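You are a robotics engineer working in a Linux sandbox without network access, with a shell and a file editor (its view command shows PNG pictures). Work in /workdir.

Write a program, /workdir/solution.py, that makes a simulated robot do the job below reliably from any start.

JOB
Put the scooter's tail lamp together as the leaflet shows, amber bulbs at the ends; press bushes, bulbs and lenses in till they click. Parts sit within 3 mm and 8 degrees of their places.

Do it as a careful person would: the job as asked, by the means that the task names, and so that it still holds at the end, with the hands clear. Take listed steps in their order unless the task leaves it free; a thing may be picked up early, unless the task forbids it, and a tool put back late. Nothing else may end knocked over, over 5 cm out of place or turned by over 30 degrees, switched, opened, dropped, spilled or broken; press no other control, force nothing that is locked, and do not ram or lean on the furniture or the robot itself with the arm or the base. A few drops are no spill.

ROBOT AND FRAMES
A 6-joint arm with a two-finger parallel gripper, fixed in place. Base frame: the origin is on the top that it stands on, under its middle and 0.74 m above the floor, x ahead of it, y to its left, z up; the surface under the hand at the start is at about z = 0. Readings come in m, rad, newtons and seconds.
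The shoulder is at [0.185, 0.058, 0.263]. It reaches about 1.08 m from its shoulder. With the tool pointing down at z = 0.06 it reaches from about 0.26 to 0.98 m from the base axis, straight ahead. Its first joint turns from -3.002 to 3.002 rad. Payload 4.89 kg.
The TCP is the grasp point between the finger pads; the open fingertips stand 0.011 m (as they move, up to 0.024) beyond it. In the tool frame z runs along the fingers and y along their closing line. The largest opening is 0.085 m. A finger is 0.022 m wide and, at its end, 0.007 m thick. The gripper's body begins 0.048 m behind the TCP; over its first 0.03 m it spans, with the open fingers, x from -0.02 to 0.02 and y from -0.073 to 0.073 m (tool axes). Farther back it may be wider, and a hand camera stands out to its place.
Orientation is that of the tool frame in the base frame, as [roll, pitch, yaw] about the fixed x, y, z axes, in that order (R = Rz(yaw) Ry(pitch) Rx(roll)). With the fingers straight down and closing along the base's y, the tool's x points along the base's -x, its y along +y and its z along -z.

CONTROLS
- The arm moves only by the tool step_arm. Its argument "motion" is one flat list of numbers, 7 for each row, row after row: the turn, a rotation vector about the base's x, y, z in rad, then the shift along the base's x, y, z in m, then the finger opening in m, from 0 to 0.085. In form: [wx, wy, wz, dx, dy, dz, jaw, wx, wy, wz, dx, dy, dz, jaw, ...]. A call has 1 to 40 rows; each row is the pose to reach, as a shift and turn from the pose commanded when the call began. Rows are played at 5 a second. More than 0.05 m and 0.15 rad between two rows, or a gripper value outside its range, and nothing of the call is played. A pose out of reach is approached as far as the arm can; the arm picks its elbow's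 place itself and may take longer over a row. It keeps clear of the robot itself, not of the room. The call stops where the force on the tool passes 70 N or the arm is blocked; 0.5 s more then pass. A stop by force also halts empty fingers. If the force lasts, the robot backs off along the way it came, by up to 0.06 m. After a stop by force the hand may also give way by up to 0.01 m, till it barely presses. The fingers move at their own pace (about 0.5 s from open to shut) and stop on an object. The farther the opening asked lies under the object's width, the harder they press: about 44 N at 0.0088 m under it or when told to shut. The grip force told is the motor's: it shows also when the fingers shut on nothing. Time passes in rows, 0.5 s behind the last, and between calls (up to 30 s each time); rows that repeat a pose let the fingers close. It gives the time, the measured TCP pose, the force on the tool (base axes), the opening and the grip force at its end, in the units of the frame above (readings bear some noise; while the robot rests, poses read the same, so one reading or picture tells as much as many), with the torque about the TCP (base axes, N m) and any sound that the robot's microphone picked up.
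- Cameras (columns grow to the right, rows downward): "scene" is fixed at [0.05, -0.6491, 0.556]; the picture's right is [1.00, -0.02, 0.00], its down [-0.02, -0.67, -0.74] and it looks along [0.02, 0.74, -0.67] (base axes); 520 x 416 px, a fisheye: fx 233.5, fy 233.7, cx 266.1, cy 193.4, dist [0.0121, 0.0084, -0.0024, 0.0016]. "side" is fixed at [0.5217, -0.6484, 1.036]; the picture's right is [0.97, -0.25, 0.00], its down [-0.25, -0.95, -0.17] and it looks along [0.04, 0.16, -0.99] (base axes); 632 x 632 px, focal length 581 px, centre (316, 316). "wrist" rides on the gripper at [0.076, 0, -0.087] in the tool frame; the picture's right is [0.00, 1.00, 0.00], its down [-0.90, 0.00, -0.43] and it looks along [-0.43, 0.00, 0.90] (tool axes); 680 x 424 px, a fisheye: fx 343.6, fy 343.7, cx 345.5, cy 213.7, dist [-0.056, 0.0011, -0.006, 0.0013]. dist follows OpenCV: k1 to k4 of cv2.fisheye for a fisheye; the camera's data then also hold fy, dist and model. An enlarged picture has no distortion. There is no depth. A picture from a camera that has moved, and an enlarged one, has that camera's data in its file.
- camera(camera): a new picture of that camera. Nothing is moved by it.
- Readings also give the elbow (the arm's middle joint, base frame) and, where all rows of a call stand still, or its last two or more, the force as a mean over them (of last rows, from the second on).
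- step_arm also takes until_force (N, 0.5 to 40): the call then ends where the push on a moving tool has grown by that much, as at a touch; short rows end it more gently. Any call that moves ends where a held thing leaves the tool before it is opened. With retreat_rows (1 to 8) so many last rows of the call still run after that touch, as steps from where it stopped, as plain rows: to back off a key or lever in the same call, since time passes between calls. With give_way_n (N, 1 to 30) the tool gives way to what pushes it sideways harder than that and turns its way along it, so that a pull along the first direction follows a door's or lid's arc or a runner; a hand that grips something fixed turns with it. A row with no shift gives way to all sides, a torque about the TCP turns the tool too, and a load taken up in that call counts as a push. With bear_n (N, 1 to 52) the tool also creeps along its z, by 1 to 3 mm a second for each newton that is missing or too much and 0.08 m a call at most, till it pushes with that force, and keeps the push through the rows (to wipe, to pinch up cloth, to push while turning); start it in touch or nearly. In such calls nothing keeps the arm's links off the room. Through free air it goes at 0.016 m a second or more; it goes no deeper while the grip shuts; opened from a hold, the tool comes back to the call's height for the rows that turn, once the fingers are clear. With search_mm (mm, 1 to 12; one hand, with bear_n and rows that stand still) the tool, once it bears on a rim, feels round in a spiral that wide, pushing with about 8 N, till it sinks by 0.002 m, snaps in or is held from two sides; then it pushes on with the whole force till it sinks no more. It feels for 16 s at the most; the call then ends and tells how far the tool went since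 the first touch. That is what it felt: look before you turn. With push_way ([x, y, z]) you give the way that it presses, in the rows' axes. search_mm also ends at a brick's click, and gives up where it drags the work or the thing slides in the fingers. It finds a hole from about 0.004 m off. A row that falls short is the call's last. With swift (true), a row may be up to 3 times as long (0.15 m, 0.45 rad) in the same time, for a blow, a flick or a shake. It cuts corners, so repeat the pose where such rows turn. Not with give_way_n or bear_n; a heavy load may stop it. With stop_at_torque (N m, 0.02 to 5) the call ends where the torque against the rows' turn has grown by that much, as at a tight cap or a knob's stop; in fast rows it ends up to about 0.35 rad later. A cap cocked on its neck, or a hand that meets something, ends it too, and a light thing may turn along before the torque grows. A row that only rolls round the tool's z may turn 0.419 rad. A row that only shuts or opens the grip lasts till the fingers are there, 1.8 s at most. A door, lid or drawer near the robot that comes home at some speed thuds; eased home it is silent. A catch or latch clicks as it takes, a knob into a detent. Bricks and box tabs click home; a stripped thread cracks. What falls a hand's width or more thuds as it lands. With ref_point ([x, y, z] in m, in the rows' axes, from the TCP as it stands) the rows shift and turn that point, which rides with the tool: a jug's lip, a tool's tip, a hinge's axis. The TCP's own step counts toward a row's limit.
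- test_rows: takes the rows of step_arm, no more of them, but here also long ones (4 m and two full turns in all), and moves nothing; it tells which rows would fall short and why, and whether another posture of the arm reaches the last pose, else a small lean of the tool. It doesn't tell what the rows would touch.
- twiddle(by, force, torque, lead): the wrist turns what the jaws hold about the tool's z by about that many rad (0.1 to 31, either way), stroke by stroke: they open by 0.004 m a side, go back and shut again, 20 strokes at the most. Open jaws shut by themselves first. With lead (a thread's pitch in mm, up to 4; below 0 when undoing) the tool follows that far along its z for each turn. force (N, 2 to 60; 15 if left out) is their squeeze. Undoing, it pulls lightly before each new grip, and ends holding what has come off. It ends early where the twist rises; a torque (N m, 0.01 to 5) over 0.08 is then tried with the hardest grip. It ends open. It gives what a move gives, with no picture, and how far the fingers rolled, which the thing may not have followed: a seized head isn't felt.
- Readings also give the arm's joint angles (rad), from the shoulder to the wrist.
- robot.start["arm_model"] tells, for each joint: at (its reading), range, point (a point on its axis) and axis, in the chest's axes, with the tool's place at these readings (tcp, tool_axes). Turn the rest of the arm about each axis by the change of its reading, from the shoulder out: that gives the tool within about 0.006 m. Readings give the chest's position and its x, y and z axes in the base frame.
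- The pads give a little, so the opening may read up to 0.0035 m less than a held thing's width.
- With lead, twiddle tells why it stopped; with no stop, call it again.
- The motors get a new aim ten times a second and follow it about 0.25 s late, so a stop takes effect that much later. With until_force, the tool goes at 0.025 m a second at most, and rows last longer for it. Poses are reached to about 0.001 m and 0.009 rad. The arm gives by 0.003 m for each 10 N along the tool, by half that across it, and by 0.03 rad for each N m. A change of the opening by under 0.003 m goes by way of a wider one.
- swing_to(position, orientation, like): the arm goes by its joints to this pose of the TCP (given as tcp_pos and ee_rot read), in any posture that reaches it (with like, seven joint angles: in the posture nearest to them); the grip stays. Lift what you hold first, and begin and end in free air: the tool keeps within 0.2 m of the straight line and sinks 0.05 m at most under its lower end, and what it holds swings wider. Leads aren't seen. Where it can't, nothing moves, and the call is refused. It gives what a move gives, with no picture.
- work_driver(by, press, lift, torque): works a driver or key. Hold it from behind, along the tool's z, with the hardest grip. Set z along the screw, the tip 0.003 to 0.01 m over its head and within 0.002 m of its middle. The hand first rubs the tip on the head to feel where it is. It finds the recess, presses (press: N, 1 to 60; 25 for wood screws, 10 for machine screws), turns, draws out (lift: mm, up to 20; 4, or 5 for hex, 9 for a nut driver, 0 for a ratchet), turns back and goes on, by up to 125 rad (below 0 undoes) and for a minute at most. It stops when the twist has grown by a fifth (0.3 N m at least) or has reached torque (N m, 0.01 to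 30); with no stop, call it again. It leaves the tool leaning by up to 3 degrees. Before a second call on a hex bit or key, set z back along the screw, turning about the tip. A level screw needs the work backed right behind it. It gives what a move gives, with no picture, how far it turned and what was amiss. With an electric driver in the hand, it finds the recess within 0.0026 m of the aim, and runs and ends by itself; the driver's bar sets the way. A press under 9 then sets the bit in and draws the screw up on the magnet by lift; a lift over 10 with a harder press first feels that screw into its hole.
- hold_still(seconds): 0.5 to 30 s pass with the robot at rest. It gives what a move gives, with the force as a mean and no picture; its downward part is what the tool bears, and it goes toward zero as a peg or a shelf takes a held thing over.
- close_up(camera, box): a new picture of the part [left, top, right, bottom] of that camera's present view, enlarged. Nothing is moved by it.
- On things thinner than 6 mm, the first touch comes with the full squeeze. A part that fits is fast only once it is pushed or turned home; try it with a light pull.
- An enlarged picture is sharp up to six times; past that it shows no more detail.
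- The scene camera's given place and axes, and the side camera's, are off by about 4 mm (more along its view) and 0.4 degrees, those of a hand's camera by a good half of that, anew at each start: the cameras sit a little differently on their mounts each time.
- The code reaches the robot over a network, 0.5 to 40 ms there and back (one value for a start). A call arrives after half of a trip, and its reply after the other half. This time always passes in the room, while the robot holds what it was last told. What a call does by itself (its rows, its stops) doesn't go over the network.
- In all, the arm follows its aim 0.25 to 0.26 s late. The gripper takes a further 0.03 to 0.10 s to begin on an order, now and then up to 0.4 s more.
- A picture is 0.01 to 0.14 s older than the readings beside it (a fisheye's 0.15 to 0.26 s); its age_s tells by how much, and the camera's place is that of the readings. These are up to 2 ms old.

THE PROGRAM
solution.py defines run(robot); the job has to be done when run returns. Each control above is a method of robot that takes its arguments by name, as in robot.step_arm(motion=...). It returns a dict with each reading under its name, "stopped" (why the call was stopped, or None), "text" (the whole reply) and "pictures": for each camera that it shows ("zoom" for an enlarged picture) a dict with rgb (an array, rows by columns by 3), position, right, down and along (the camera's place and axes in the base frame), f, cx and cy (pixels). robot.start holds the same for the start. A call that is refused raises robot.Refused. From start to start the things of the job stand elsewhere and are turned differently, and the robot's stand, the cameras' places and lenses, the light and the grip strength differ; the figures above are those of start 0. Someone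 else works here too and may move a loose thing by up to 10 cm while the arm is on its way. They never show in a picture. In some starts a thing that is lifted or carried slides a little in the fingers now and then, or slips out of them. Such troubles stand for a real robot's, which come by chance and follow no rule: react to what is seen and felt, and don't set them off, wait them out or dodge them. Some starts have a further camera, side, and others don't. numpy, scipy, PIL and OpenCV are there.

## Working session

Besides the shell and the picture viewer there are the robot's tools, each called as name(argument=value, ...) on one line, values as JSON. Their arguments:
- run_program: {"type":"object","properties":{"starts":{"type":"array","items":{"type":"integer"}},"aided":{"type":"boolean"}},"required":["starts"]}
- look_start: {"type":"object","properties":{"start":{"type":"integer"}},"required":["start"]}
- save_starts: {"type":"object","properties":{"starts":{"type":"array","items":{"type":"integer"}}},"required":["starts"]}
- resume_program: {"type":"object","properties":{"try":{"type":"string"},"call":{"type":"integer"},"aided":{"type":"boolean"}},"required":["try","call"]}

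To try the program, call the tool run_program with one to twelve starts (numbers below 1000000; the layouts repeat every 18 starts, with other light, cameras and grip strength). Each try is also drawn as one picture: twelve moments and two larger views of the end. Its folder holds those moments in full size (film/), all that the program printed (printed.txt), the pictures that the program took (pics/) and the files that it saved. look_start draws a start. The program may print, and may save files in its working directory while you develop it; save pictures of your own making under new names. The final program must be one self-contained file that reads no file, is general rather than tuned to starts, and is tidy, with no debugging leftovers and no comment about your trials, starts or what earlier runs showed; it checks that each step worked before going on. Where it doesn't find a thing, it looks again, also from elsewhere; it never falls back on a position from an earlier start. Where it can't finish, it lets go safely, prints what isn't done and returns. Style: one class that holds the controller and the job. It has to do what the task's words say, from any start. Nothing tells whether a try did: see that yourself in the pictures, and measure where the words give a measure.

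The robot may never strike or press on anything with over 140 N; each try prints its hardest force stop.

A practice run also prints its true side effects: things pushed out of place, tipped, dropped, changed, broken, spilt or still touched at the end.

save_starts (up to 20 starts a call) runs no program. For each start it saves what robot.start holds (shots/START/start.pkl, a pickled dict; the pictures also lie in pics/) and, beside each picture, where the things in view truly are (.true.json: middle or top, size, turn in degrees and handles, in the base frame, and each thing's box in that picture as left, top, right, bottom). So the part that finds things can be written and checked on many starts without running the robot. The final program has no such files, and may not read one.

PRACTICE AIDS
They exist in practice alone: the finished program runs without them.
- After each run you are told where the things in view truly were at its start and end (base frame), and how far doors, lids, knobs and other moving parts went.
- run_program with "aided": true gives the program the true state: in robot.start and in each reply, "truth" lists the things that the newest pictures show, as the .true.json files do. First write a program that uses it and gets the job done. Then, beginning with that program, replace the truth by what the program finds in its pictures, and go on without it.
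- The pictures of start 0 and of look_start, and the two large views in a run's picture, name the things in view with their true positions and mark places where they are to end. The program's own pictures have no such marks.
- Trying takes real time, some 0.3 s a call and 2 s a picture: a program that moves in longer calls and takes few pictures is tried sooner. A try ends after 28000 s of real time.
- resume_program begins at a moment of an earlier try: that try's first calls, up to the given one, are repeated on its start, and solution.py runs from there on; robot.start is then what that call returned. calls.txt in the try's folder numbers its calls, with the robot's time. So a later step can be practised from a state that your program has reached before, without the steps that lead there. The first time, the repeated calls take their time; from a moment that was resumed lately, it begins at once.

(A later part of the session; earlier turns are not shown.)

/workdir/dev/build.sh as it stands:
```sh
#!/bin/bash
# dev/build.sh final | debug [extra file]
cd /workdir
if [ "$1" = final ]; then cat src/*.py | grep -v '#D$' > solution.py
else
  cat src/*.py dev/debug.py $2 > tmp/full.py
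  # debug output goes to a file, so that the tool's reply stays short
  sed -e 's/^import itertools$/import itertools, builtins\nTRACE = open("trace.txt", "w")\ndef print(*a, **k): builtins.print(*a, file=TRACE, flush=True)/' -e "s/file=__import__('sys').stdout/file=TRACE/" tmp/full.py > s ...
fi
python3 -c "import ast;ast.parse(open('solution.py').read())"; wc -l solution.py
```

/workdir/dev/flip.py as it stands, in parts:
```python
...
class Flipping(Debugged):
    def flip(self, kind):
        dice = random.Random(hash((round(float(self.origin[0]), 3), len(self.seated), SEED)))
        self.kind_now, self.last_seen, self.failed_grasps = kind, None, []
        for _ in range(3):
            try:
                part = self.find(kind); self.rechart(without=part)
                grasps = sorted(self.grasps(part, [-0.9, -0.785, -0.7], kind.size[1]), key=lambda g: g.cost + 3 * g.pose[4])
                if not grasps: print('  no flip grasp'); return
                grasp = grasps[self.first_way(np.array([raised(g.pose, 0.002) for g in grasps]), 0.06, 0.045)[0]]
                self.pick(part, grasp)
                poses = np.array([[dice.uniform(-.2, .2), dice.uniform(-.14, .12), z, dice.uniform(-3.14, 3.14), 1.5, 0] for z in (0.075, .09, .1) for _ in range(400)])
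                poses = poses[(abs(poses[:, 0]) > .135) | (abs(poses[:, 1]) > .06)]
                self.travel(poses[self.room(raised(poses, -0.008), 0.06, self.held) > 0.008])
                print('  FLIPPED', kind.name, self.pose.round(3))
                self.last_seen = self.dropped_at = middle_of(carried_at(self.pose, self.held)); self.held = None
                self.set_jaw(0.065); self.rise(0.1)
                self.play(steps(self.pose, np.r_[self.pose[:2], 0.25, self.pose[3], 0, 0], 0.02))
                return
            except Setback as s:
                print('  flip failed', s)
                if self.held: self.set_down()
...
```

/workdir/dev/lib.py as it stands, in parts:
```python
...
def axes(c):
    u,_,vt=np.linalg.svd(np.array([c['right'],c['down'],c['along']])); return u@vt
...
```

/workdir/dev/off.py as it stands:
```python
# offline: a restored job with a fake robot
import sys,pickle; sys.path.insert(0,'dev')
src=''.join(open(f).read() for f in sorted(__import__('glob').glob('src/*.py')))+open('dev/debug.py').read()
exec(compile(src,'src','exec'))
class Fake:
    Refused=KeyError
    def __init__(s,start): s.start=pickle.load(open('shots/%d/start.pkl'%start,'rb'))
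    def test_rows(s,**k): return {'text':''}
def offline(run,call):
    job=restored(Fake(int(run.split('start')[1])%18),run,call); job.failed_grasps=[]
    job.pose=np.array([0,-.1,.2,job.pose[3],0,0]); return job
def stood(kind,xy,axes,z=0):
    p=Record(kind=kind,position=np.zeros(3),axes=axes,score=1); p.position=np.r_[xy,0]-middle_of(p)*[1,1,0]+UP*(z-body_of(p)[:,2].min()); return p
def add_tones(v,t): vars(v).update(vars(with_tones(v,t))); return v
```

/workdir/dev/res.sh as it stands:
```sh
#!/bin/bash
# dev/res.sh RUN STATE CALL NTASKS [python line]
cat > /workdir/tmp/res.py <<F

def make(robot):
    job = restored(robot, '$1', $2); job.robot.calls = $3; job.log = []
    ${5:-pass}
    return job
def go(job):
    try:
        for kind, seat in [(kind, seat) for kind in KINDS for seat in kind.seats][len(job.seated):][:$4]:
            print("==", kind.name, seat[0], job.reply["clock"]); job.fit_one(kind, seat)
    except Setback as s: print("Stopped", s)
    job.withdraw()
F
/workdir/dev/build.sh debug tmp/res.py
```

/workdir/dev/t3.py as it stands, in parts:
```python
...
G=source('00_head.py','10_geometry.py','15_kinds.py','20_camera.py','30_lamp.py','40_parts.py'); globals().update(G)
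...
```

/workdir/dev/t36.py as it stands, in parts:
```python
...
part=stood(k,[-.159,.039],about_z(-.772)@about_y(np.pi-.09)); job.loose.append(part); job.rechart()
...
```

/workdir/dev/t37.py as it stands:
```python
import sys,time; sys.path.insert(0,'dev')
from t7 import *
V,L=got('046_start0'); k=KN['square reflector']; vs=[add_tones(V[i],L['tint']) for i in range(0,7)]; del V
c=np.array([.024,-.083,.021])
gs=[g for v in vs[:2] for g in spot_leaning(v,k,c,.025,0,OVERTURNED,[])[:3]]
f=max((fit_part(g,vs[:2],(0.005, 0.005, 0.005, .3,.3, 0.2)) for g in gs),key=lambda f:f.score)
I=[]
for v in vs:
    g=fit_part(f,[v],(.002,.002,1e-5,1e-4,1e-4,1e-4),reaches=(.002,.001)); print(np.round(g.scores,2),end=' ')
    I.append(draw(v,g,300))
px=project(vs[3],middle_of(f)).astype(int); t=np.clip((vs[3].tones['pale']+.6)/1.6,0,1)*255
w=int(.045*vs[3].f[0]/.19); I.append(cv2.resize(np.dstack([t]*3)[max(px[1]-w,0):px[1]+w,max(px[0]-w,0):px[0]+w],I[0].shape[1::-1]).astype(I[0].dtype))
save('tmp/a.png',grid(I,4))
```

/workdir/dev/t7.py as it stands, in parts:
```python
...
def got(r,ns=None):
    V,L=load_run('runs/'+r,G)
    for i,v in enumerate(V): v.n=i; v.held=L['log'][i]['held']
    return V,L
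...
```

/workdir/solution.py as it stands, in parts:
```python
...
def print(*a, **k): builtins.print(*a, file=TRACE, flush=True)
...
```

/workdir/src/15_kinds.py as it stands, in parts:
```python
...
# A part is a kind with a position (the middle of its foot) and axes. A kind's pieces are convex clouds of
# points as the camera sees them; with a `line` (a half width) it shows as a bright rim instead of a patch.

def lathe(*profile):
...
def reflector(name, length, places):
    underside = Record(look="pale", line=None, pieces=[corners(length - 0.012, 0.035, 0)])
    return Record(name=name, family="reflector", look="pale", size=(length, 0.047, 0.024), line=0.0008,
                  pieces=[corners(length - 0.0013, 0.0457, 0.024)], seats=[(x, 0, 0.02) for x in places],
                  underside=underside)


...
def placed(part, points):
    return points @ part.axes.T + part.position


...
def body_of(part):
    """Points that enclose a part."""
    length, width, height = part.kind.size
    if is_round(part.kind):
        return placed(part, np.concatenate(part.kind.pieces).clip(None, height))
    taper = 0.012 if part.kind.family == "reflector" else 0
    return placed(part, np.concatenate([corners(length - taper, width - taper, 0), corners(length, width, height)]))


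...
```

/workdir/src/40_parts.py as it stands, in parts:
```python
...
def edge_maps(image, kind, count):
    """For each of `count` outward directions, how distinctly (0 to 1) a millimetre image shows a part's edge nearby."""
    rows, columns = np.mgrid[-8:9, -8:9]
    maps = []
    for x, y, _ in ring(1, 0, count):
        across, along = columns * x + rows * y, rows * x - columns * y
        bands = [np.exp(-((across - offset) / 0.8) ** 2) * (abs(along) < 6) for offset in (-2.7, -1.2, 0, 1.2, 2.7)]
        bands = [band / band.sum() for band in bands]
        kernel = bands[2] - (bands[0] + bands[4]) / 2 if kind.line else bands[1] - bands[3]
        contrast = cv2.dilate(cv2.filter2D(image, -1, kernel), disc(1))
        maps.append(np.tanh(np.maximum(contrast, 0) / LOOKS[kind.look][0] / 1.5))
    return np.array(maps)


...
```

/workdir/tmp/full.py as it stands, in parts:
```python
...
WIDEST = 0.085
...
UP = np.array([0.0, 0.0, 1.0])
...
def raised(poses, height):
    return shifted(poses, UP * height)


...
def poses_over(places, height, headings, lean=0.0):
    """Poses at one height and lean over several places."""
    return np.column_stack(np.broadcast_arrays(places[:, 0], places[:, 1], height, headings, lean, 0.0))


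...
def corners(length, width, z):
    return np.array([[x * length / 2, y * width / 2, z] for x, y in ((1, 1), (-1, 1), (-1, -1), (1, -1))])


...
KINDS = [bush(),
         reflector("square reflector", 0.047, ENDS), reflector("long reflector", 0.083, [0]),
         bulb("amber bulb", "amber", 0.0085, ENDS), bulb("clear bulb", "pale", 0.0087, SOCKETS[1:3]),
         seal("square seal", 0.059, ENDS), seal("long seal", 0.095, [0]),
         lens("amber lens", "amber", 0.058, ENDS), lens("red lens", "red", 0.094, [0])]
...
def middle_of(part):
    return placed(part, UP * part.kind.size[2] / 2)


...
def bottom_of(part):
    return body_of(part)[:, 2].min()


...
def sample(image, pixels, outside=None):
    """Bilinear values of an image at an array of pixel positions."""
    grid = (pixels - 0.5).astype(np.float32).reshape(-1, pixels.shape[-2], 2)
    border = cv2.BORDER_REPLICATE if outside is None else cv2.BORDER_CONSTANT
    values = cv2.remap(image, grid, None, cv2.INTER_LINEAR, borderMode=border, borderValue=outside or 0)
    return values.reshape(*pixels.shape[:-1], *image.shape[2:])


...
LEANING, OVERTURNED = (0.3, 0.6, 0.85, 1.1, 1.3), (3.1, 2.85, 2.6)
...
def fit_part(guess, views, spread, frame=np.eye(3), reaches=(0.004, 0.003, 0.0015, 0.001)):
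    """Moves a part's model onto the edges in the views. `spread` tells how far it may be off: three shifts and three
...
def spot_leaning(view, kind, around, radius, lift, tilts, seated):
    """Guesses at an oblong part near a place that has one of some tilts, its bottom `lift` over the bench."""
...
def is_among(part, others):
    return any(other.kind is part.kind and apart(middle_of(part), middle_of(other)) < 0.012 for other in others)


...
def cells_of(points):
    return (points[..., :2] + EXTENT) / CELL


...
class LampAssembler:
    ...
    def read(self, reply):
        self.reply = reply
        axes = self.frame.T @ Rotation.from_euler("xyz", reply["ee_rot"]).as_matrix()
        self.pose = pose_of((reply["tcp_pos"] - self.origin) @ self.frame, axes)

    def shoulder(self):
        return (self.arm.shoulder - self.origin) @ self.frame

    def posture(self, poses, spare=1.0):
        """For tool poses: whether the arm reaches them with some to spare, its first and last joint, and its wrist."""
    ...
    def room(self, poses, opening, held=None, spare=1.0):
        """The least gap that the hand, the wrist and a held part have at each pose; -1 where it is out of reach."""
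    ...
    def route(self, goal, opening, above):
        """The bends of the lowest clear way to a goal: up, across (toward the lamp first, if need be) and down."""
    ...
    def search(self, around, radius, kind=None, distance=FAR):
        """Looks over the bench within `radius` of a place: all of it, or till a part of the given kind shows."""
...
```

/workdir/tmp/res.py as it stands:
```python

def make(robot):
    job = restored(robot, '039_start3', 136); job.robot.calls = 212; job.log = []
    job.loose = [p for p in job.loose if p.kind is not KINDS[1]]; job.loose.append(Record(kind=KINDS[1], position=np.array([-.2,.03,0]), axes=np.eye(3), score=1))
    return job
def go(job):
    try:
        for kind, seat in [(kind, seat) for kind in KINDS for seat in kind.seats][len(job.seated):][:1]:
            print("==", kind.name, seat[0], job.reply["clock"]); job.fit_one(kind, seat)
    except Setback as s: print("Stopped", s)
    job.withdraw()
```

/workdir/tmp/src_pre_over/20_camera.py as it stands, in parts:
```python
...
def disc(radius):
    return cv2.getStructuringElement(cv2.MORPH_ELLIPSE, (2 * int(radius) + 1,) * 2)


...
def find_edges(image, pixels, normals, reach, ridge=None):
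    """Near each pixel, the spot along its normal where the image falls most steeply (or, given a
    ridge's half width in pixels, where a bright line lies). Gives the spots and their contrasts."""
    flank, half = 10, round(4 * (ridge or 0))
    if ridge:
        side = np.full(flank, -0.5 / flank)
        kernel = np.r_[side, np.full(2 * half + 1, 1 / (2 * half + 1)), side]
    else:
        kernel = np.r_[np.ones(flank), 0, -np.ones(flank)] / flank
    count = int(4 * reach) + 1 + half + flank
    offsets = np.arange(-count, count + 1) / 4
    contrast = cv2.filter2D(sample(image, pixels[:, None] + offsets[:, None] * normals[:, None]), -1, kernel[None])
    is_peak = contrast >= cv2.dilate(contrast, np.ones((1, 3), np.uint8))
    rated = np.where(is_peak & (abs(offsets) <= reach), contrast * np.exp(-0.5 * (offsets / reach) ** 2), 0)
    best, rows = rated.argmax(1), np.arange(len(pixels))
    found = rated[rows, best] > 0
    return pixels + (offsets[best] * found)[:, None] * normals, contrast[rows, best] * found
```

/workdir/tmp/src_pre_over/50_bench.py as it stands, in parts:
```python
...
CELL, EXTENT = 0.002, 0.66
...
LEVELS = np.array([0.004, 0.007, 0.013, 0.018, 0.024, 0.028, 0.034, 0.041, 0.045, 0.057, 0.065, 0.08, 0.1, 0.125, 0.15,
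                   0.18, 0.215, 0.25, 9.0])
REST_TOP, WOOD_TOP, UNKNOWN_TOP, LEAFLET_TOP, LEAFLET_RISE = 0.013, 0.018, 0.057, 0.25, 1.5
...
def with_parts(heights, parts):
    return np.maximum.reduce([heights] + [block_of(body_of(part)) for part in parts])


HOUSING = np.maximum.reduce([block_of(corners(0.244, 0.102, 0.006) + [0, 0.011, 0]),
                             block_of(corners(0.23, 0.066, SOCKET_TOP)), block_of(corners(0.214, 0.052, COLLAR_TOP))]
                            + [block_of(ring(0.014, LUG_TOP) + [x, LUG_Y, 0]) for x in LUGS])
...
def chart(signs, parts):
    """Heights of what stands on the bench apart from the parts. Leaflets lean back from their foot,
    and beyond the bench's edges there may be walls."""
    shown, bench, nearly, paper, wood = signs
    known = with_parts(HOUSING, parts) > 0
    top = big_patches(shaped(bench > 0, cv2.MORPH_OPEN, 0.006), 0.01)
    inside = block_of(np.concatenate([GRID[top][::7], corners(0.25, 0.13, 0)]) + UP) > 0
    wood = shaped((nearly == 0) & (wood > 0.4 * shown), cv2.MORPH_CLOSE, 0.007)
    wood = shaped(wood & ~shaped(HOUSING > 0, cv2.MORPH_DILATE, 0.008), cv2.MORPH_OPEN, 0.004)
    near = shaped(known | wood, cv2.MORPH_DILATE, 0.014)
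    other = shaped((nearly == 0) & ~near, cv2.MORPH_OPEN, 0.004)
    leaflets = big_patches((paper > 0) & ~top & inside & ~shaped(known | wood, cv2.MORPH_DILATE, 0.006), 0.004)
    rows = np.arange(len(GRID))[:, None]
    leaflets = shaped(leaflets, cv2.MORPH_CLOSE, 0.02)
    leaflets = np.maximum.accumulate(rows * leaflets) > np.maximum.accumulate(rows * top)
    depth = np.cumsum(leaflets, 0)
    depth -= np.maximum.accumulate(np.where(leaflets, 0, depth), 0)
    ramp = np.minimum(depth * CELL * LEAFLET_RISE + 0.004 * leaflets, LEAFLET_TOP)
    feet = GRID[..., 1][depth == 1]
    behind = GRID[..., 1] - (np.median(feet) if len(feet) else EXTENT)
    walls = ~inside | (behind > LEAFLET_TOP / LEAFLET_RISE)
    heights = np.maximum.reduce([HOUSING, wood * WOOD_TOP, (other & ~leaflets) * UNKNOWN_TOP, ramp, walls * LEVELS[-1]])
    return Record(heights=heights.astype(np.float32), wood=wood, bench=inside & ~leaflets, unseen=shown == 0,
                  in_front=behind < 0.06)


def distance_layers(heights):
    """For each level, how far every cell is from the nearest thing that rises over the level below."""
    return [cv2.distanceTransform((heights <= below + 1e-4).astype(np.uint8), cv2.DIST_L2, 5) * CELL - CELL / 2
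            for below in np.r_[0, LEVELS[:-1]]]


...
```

View /workdir/tmp/a.png

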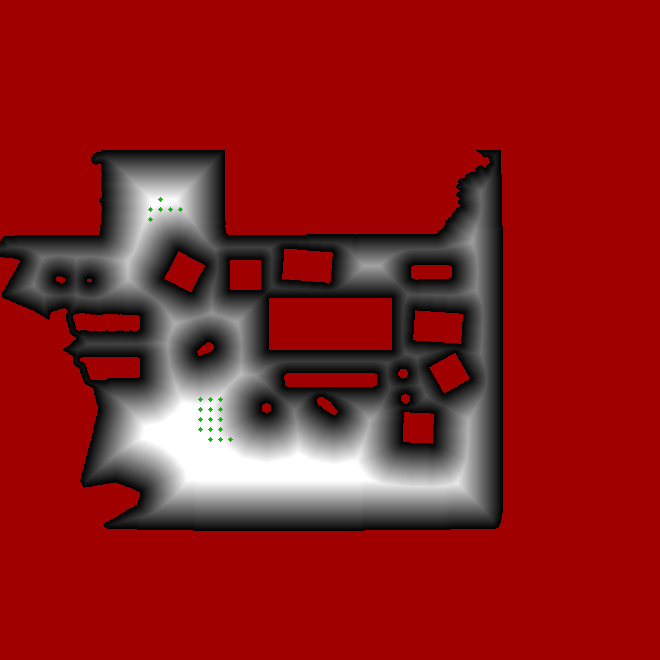

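```bash
cd /workdir; cat dev/data.py; ls runs/046_start0/pics | head -8; ls runs/046_start0/pics | wc -l; cat > dev/t38.py <<'F'
exec(open('dev/off.py').read())
job=offline('041_start91',260); print(job.shoulder())
spots=np.array([[-.2,-.27,0],[-.1,-.27,0],[0,-.28,0],[.1,-.29,0]])
print(sample(job.layers[0],cells_of(spots)[None]))
for q in range(4):
    p=poses_over(spots,.04,q*np.pi/2); print(job.room(p,WIDEST).round(3),job.posture(p).last.round(2),job.posture(p).reached)
F
OMP_NUM_THREADS=1 python3 dev/t38.py
```

```text
import sys,glob,pickle,json; sys.path.insert(0,'dev')
from lib import save,grid
import numpy as np,cv2
def source(*names):
    g={}
    exec(compile(''.join(open(f'src/{n}').read() for n in names),'src','exec'),g); return g
def load_run(path,G,recal=None):
    """views in the lamp frame, with tag and truth"""
    L=pickle.load(open(path+'/log.pkl','rb'))
    F=sorted((f for f in glob.glob(path+'/pics/*.png') if '/000_' not in f),key=lambda f:int(f.split('/')[-1].split('_')[0]))
    if 'tint' in L: F=[path+'/pics/000_wrist.png']+F
    middle,yaw,err=recal or (L['middle'],L['yaw'],L['error']); R=G['about_z'](yaw); V=[]
    for f,e in zip(F,L['log']):
        p=e['picture']; u,_,vt=np.linalg.svd(np.array([p['right'],p['down'],p['along']]))
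        v=G['Record'](rgb=cv2.imread(f)[...,::-1].astype(np.float32),position=(p['position']-middle)@R,axes=u@vt@R,f=np.array([p['f'],p.get('fy',p['f'])]),centre=np.array([p['cx'],p['cy']]),dist=p.get('dist'))
        v=G['remounted'](v,err); v.tag=e['tag']; v.file=f
        v.tcp=(np.array(e['tcp'])-middle)@R; v.tool=R.T@G['Rotation'].from_euler('xyz',e['rot']).as_matrix(); v.opening=e['jaw']
        v.truth=[dict(t,p=(np.array(t['centre'])-middle)@R,a=np.radians(t.get('yaw',0))-yaw) for t in e['truth'] or []]
        V.append(v)
    return V,L
246_zoom.json
246_zoom.png
249_zoom.json
249_zoom.png
256_zoom.json
256_zoom.png
261_zoom.json
261_zoom.png
148
[-0.67752243 -0.15626909  0.26309009]
[[0.12467597 0.10892249 0.1113783  0.08073799]]
[-0.015 -0.025 -0.038 -0.048] [-0.51 -0.42 -0.38 -0.34] [ True  True  True  True]
[-0.015 -0.025 -0.038 -0.048] [-2.08 -1.99 -1.95 -1.91] [ True  True  True  True]
[-0.015 -0.025 -0.038 -0.048] [2.63 2.72 2.77 2.8 ] [ True  True  True  True]
[-0.015 -0.025 -0.038 -0.048] [1.06 1.15 1.19 1.23] [ True  True  True  True]
```

```bash
cd /workdir; grep -n "distance_layers\|self.layers" src/*.py dev/debug.py | cut -c1-170; sed -i "s|    if 'tint' in L: F=|    if 'tint' in L and glob.glob(path+'/pics/000_wrist.png'): F=|" dev/data.py; OMP_NUM_THREADS=1 python3 dev/t37.py
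```

```text
src/50_bench.py:78:def distance_layers(heights):
src/60_job.py:27:        self.tint, self.signs, self.bench, self.layers = None, None, None, None
src/60_job.py:75:            hand = clearance(self.layers, in_tool_frames(poses, balls[:, :3])) - balls[:, 3]
src/60_job.py:76:            gaps[posture.reached] = np.minimum(hand.min(1), clearance(self.layers[:-1], wrist[None])[0] - 0.085)
src/60_job.py:136:        beside_walls = sample(self.layers[-1], cells_of(in_tool_frames(ends, balls[:, :3]))) - balls[:, 3]
src/60_job.py:247:        self.layers = distance_layers(with_parts(heights, [part for part in parts if part is not without]))
src/60_job.py:547:        spots = spots[self.layers[0][::10, ::10].ravel() > kind.size[0] / 2 + 0.04]
src/60_job.py:578:        layer = self.layers[0 if is_on_bench(part) else np.searchsorted(LEVELS, bottom_of(part)) + 1]
src/60_job.py:581:        from_things = sample(self.layers[0], cells_of(edge + shifts[:, None])).min(1)
src/60_job.py:582:        from_walls = sample(self.layers[-4], cells_of(middle + shifts)[None])[0]
[0.81] [0.96] [0.28] [0.71] [0.32] [0.95] [0.13] 
```

View /workdir/tmp/a.png

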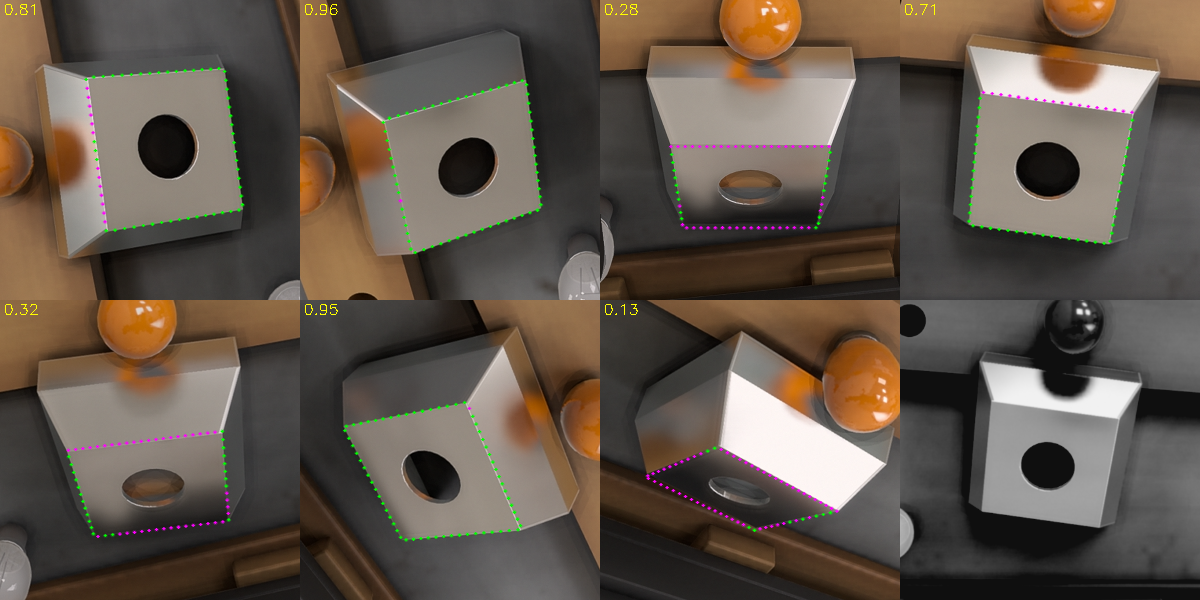

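```bash
cd /workdir; python3 - <<'F'
p='src/15_kinds.py'; s=open(p).read()
s=s.replace('''# points as the camera sees them; with a `line` (a half width) it shows as a bright rim instead of a patch.
''','''# points as the camera sees them; with a `line` (a half width) it shows as a bright rim instead of a patch,
# and with a line of 0 as a mirror, whose edges may be brighter on either side.
''')
s=s.replace('Record(look="pale", line=None, pieces=[corners(length - 0.012','Record(look="pale", line=0, pieces=[corners(length - 0.012')
s=s.replace('''    taper = 0.012 if part.kind.family == "reflector" else 0
    return placed(part, np.concatenate([corners(length - taper, width - taper, 0), corners(length, width, height)]))
''','''    below = [(0.012, 0), (0, 0.017)] if part.kind.family == "reflector" else [(0, 0)]
    sections = [corners(length - inset, width - inset, z) for inset, z in below + [(0, height)]]
    return placed(part, np.concatenate(sections))
''')
open(p,'w').write(s)
p='src/20_camera.py'; s=open(p).read()
s=s.replace('''    """Near each pixel, the spot along its normal where the image falls most steeply (or, given a
    ridge's half width in pixels, where a bright line lies). Gives the spots and their contrasts."""''','''    """Near each pixel, the spot along its normal where the image falls most steeply (or, given a ridge's half width
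    in pixels, where a bright line lies; given 0, where it falls or rises). Gives the spots and their contrasts."""''')
s=s.replace('''    is_peak = contrast >=''','''    contrast = abs(contrast) if ridge == 0 else contrast
    is_peak = contrast >=''')
open(p,'w').write(s)
p='src/40_parts.py'; s=open(p).read()
s=s.replace('''        contrast = cv2.dilate(cv2.filter2D(image, -1, kernel), disc(1))
''','''        contrast = cv2.filter2D(image, -1, kernel)
        contrast = cv2.dilate(abs(contrast) if kind.line == 0 else contrast, disc(1))
''')
open(p,'w').write(s)
p='src/50_bench.py'; s=open(p).read()
s=s.replace('''0.18, 0.215, 0.25, 9.0])''','''0.18, 0.215, 0.25, np.inf])''')
s=s.replace('''    heights = np.maximum.reduce([HOUSING, wood * WOOD_TOP, (other & ~leaflets) * UNKNOWN_TOP, ramp, walls * LEVELS[-1]])
    return Record(heights=heights.astype(np.float32), wood=wood, bench=inside & ~leaflets, unseen=shown == 0,
                  in_front=behind < 0.06)
''','''    heights = np.maximum.reduce([HOUSING, wood * WOOD_TOP, (other & ~leaflets | walls) * UNKNOWN_TOP, ramp])
    return Record(heights=heights.astype(np.float32), walls=walls, wood=wood, bench=inside & ~leaflets,
                  unseen=shown == 0, in_front=behind < 0.06)
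''')
s=s.replace('''def distance_layers(heights):
    """For each level, how far every cell is from the nearest thing that rises over the level below."""
    return [cv2.distanceTransform((heights <= below + 1e-4).astype(np.uint8), cv2.DIST_L2, 5) * CELL - CELL / 2
            for below in np.r_[0, LEVELS[:-1]]]
''','''def distance_layers(heights, walls):
    """For each level, how far every cell is from the nearest thing that rises over the level below; the last
    level is that of the walls."""
    masks = [heights > below + 1e-4 for below in np.r_[0, LEVELS[:-2]]] + [walls]
    return [cv2.distanceTransform((~mask).astype(np.uint8), cv2.DIST_L2, 5) * CELL - CELL / 2 for mask in masks]
''')
s=s.replace('0.25, np.inf])','0.25, 9.0])')
open(p,'w').write(s)
p='src/60_job.py'; s=open(p).read()
s=s.replace('''        self.layers = distance_layers(with_parts(heights, [part for part in parts if part is not without]))
''','''        heights = with_parts(heights, [part for part in parts if part is not without])
        self.layers = distance_layers(heights, self.bench.walls)
''')
s=s.replace('''        from_walls = sample(self.layers[-4], cells_of(middle + shifts)[None])[0]
''','''        from_walls = sample(np.minimum(self.layers[-4], self.layers[-1]), cells_of(middle + shifts)[None])[0]
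''')
open(p,'w').write(s)
F
export OMP_NUM_THREADS=1; python3 dev/t37.py; echo; python3 dev/t38.py; python3 dev/t36.py | head -4;  python3 dev/t34.py | cut -c1-150 | awk 'NR%3==1' | head -20; cat dev/t33.py | head -30
```

```text
[0.98] [0.95] [0.87] [0.99] [0.64] [0.96] [0.53] 
[-0.67752243 -0.15626909  0.26309009]
[[0.12467597 0.10892249 0.1113783  0.08073799]]
[0.029 0.029 0.029 0.029] [-0.51 -0.42 -0.38 -0.34] [ True  True  True  True]
[0.028 0.028 0.018 0.006] [-2.08 -1.99 -1.95 -1.91] [ True  True  True  True]
[0.029 0.029 0.029 0.029] [2.63 2.72 2.77 2.8 ] [ True  True  True  True]
[0.029 0.029 0.029 0.029] [1.06 1.15 1.19 1.23] [ True  True  True  True]
namespace(pose=array([-0.16479292,  0.04463973,  0.02745866,  2.36959265, -0.9       ,  0.        ]), span=0.047, opening=0.06, cost=np.float64(9.345201406619381))
5.131592653587308 [-0.00163829  0.          0.044821    0.          0.93159265  0.        ]
91 [[-0.219      -0.139       0.        ]
 [-0.23899999 -0.139       0.        ]
041_start91 0 1.0 [-160.48   38.27   13.82] [-158.45   38.78   16.34] [ 0.07 -0.   -1.  ] [0.99 0.95 0.99 0.98 0.99 0.96] 1.3
041_start91 1 0.96 [-156.5    36.57   28.54] [-156.45   40.6    26.48] [ 0.43  0.35 -0.83] [0.83 0.41 0.84 0.58 0.77 0.19] 1.9
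041_start91 2 1.0 [-160.54   37.47   15.07] [-158.48   38.76   16.3 ] [ 0.07 -0.   -1.  ] [0.99 0.99 0.98 0.94 0.98 0.95] 1.3
041_start91 3 0.92 [-140.54   97.03   32.47] [-145.13   98.26   28.2 ] [ 0.37 -0.07 -0.93] [0.65 0.2  0.59 0.12 0.53 0.09] -0.3
039_start0 0 0.99 [ 23.56 -81.21  20.2 ] [ 23.84 -82.3   22.6 ] [-0.06 -0.41 -0.91] [0.98 0.99 0.97 0.73 0.99 0.99] 1.9
039_start0 1 1.0 [ 20.74 -81.53  22.01] [ 23.43 -82.35  22.51] [-0.05 -0.41 -0.91] [0.99 0.99 0.99 0.78 0.97 0.97] 1.6
039_start0 1 0.95 [ 19.58 -81.    30.24] [ 21.85 -81.2   24.88] [-0.25 -0.38 -0.89] [0.62 0.91 0.52 0.44 0.64 0.51] 0.1
039_start0 2 0.95 [ 27.11 -79.61  27.27] [ 23.38 -82.45  22.64] [-0.04 -0.43 -0.9 ] [0.77 0.99 0.78 0.99 0.76 0.68] 1.2
039_start0 3 0.99 [ 22.4  -78.97  29.93] [ 23.87 -82.27  22.89] [-0.06 -0.42 -0.91] [0.99 1.   0.57 0.64 0.52 0.45] 2.0
039_start3 0 0.82 [-204.5    19.47   19.84] [-208.62   21.32   12.94] [-0.    0.01 -1.  ] [0.98 0.99 0.99 0.99 0.56 0.28] 0.7
039_start3 1 0.97 [-190.26  -18.57   31.11] [-191.92  -14.83   28.86] [ 0.18 -0.71 -0.68] [0.81 0.08 0.82 0.16 0.55 0.88] -1.8
039_start3 3 1.0 [-155.74   98.73   26.03] [-158.     95.44   25.99] [ 0.46 -0.22 -0.86] [0.94 0.13 1.   0.2  0.96 0.07] 0.3
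import sys,time,re,glob; sys.path.insert(0,'dev')
from t7 import *
# first close look after every harness drop of a reflector
for d in sorted(glob.glob('runs/039_start*')+glob.glob('runs/040_start*')):
    T=open(d+'/trace.txt').read(); V=None
    for sec in T.split('\n== ')[1:]:
        m=re.search(r'DROPPED (\w+ reflector) at \[\s*(\S+)\s+(\S+)\s+\S+\].*?examined (NONE )?\[(\d+), (\d+)\]',sec,re.S)
        if not m: continue
        if V is None: V,L=got(d[5:])
        k=KN[m[1]]; at=np.array([float(m[2]),float(m[3]),18])/1e3; n=int(m[5])
        ts=[t for t in V[n].truth if NAMES.get(t['name']) is k]
        if not ts: print(d,n,'no truth'); continue
        t=min(ts,key=lambda t:apart(t['p'],at))
        if t['tilt']<15: continue
        seated=[Record(kind=q,position=np.array(s),axes=np.eye(3)) for q in KINDS[1:3] for s in q.seats if any(apart(u['p'],np.array(s))<.003 for u in V[n].truth if NAMES.get(u['name']) is q)]
        vs=[add_tones(V[i],L['tint']) for i in range(n,n+(4 if m[4] else 2))]; out=[]
        for v in vs[1:]:
            p=locate(k,[vs[0],v],at,.06,seated); out.append(p and '%.2f err %.1f t%.0f'%(p.score,norm(middle_of(p)-t['p'])*1e3,np.degrees(np.arccos(p.axes[2,2]))))
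        print(d[5:],n,m[1],(t['p']*1e3).round(),'tilt',t['tilt'],'was NONE' if m[4] else 'was found',out,flush=True)
```

```bash
cd /workdir; cat > dev/t39.py <<'F'
import sys,time,re,glob; sys.path.insert(0,'dev')
from t7 import *
# false overturned reflectors in views of other things
for d in sys.argv[1:]:
    T=open('runs/'+d+'/trace.txt').read(); V,L=got(d); out=[]; t0=time.time(); n=0
    seated=[Record(kind=q,position=np.array(s),axes=np.eye(3)) for q in KINDS[1:3] for s in q.seats]
    for sec in T.split('\n== ')[1:]:
        if 'reflector' in sec[:20]: continue
        for m in re.finditer(r'(examined|seat) \[(\d+), (\d+)\] \[\s*(\S+)\s+(\S+)\s+(\S+)\s*\]',sec):
            at=np.array([float(m[i]) for i in (4,5,6)])/1e3
            vs=[G['with_tones'](V[int(m[i])],L['tint']) for i in (2,3)]; n+=1
            for k in KINDS[1:3]:
                for lift in (0,.018):
                    gs=sum((spot_leaning(v,k,at,.04,lift,OVERTURNED,seated) for v in vs),[])
                    fs=[fit_part(g,vs,(0.005, 0.005, 0.005, .3,.3, 0.2)) for g in gs]
                    fs=[f for f in fs if bottom_of(f)>-.003 and not is_among(f,seated) and f.score>.6]
                    for f in sorted(fs,key=lambda f:-f.score)[:1]: print(d,sec[:12],m[1],m[2],k.name,lift,(middle_of(f)*1e3).round(),f.axes[:,2].round(2),np.round(f.scores,2),round(f.score,2),flush=True)
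    print(d,n,'pairs',round(time.time()-t0),'s',flush=True)
F
export OMP_NUM_THREADS=1; (timeout 500 python3 dev/t39.py 041_start87 041_start88 > tmp/o1.txt &  timeout 500 python3 dev/t39.py 041_start90 041_start92 > tmp/o2.txt; wait); cat tmp/o1.txt tmp/o2.txt | cut -c1-150 | head -50
```

```text
041_start87 16 pairs 41 s
041_start88 square seal  seat 83 square reflector 0 [68. -2. 26.] [-0.4   0.   -0.92] [0.61 0.69] 0.6
041_start88 long seal 0  seat 89 square reflector 0 [-15.   7.  24.] [ 0.01  0.54 -0.84] [0.67 0.62] 0.62
041_start88 long seal 0  seat 89 square reflector 0.018 [-11.  -8.  43.] [ 0.02 -0.66 -0.75] [0.64 0.64] 0.64
041_start88 17 pairs 43 s
041_start90 long seal 0  seat 87 square reflector 0.018 [-12.  -6.  41.] [ 0.   -0.58 -0.82] [0.6  0.61] 0.6
041_start90 17 pairs 44 s
041_start92 long seal 0  seat 101 square reflector 0 [-14.   5.  30.] [-0.15  0.58 -0.8 ] [0.72 0.61] 0.6
041_start92 long seal 0  seat 101 square reflector 0.018 [-12.   8.  43.] [-0.01  0.66 -0.75] [0.65 0.64] 0.64
041_start92 20 pairs 50 s
```

```bash
cd /workdir; dev/res.sh 039_start0 190 211 1 "job.loose = [p for p in job.loose if p.kind is not KINDS[1]]; job.loose.append(Record(kind=KINDS[1], position=np.array([.03,-.07,0]), axes=np.eye(3), score=1))"
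```

```text
1815 solution.py
```

resume_program(try="039_start0", call=211, aided=true)

```text
start 0: the program ran to its end; ended at 313 s after 62 calls; force stops 0; side effects: none; picture: runs/048_start0/film.png
truly, at the start (base frame, m): square reflector middle [0.46, -0.466, 0.012], turned -14.0 degrees; square grey seal middle [0.505, -0.056, 0.011], turned -14.0 degrees; long reflector middle [0.393, -0.214, 0.012], turned -109.0 degrees; long grey seal middle [0.68, -0.22, 0.011], turned -36.0 degrees; square reflector middle [0.351, -0.344, 0.012], turned 4.0 degrees; square grey seal middle [0.554, -0.138, 0.011], turned -43.0 degrees; amber lens middle [0.683, -0.668, 0.014], turned -165.0 degrees; amber flasher bulb middle [0.496, -0.203, 0.017], turned -151.0 degrees; red lens middle [0.739, -0.507, 0.014], turned -34.0 degrees; clear stop bulb middle [0.625, -0.426, 0.017], turned -146.0 degrees; clear stop bulb middle [0.443, -0.293, 0.017], turned -49.0 degrees; amber lens middle [0.562, -0.583, 0.014], turned -76.0 degrees; amber flasher bulb middle [0.542, -0.429, 0.023], turned -49.0 degrees; blue mounting bush middle [0.806, -0.317, 0.009], turned 121.0 degrees; blue mounting bush middle [0.822, -0.498, 0.009], turned -174.0 degrees; bulb holder block middle [0.526, -0.41, 0.009], turned -49.0 degrees
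truly, at the end (base frame, m): square reflector middle [0.556, -0.276, 0.032], turned 135.0 degrees; square grey seal middle [0.505, -0.056, 0.011], turned -14.0 degrees; long reflector middle [0.393, -0.214, 0.012], turned -109.0 degrees; long grey seal middle [0.68, -0.22, 0.011], turned -36.0 degrees; square reflector middle [0.671, -0.39, 0.032], turned -45.0 degrees; square grey seal middle [0.554, -0.138, 0.011], turned -43.0 degrees; amber lens middle [0.683, -0.668, 0.014], turned -165.0 degrees; amber flasher bulb middle [0.496, -0.203, 0.017], turned -151.0 degrees; red lens middle [0.739, -0.507, 0.014], turned -34.0 degrees; clear stop bulb middle [0.625, -0.426, 0.017], turned -146.0 degrees; clear stop bulb middle [0.443, -0.293, 0.017], turned -49.0 degrees; amber lens middle [0.562, -0.583, 0.014], turned -76.0 degrees; amber flasher bulb middle [0.542, -0.429, 0.023], turned -52.0 degrees; blue mounting bush middle [0.603, -0.256, 0.024], turned -179.0 degrees; blue mounting bush middle [0.691, -0.344, 0.024], turned -143.0 degrees; bulb holder block middle [0.526, -0.41, 0.009], turned -49.0 degrees
```

```bash
cd /workdir; cut -c1-150 runs/048_*/trace.txt | head -30; cat > dev/t40.py <<'F'
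exec(open('dev/off.py').read())
job=offline('041_start91',260); rng=np.random.default_rng(0)
for lean in (1.1,1.3,1.5):
  for z in (.075,.1,.13):
    poses=np.array([[rng.uniform(-.2,.2),rng.uniform(-.14,.12),z,rng.uniform(-3.14,3.14),lean,0] for _ in range(400)])
    ok=job.room(raised(poses,-.008),.06)>.008; n=0
    for p in poses[ok][:6]: n+=job.route(p,.06,0) is not None
    print(lean,z,job.posture(poses).reached.sum(),ok.sum(),n)
F
OMP_NUM_THREADS=1 python3 dev/t40.py
```

```text
== square reflector 0.081 240.8
   (call 211)
   examined [0, 1] [ 23.8 -82.8  21.7] z [-0.05 -0.43 -0.9 ] [0.98 0.94]  err [-0.4  0.4  0.4] tilt 154
  grasp  [ 0.023 -0.086  0.026  1.437 -0.    -0.011] 0.06 6.98
   pregrasp [2] [ 23.7 -83.2  21.7] z [-0.05 -0.43 -0.9 ] [0.95] moved [-0.2 -0.4  0. ] err [-0.6 -0.   0.4] tilt 154
  grip [ 0.7  0.5 -0.1] 0.047 34.5 held [-3.   0.   4.2]
   inhand 3 | 0.61 [ 0.5 -0.1 -0. ] [ 0. -0. -0.] | 0.67 [ 3.1 -0.  -0.5] [ 0.   4.4 -0. ] err [-0.1  0.1  0.2] tilt 155
  set down at [-0.007 -0.204  0.029  0.524 -0.988 -0.   ]
  touched [-1.   0.6  1.1] [0.6, 0.0, 0.7]
   examined [4, 5] [  30.6 -178.3   12.1] z [ 0. -0.  1.] [0.93 0.99]  err [-0.3  0.3 -0.2] tilt 0
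  grasp  [ 0.031 -0.178  0.034  0.959 -0.     0.   ] 0.06 0.09
   pregrasp [6] [  30.8 -178.    12.1] z [ 0. -0.  1.] [0.9] moved [0.2 0.3 0. ] err [-0.1  0.6 -0.2] tilt 0
  grip [ 0.1 -0.5  0.6] 0.0472 34.5 held [-0.3  0.  22.3]
   inhand 7 | 0.94 [ 0.1  0.1 -0. ] [ 0. -0. -0.] | 0.95 [ 0.   0.1 -0. ] [ 0.  -0.3 -0. ] err [-0.7 -0.3 -0.6] tilt 1
  lowered to [1.  0.6 8.8] [-0.7, -0.1, 0.4]
  search 2 from [1.  0.6 8.8] to [-0.2  0.8  2.2] 2 [0.0, -0.1, 1.4] 0.0472 stopped in row 8: it sank and 
   seat [8, 9] [80.8  0.6 32.2] z [0. 0. 1.] [1. 1.] moved [-0.2  0.6  0.2] err [ 0.2  0.2 -0.1] tilt 0
CPU 7 s, 40 moves, 10 pictures ['241756', '181968']
1.1 0.075 273 38 6
1.1 0.1 282 149 6
1.1 0.13 289 261 6
1.3 0.075 247 0 0
1.3 0.1 246 19 6
1.3 0.13 256 78 6
1.5 0.075 174 0 0
1.5 0.1 189 0 0
1.5 0.13 181 6 6
```

```bash
cd /workdir; sed -i 's/dice.uniform(-3.14, 3.14), 1.5, 0\] for z in (0.075, .09, .1)/dice.uniform(-3.14, 3.14), 1.35, 0] for z in (0.1, .115, .13)/' dev/flip.py; dev/build.sh debug dev/flip.py; cat > dev/flips.py <<'F'
import sys,re,glob
for d in sorted(glob.glob('runs/%s_*'%sys.argv[1])):
    T=open(d+'/trace.txt').read()
    for sec in T.split('\n== ')[1:]:
        after=sec.split('FLIPPED')[-1]; out=[]
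        for l in after.split('\n'):
            if 'examined NONE' in l: out.append('none' if not out or not out[-1].startswith('none') else out.pop()+'.')
            elif 'examined' in l: m=re.search(r'\] \[(.*?)\] z.*tilt (\d+)',l); out.append('t%s'%m[2] if m else 'seen?'); out[-1]+='(%s)'%','.join(str(round(float(x))) for x in m[1].split()) if m and len(out)==1 else ''
            elif 'grasp' in l and 'pregrasp' not in l: out.append('RIM' if 'RIM' in l else 'g')
            elif 'set down' in l: out.append('down')
            elif ' drag' in l: out.append('drag')
            elif 'seat [' in l: out.append('seat')
            elif 'trying again' in l: out.append('<%s>'%l.split(': ')[1][:14])
            elif 'GAVE UP' in l or 'Error' in l: out.append(l)
        print(d[5:],sec[:6],'FLIP' if 'FLIPPED' in sec else '----',' '.join(out)[:230])
F
```

```text
1841 solution.py
```

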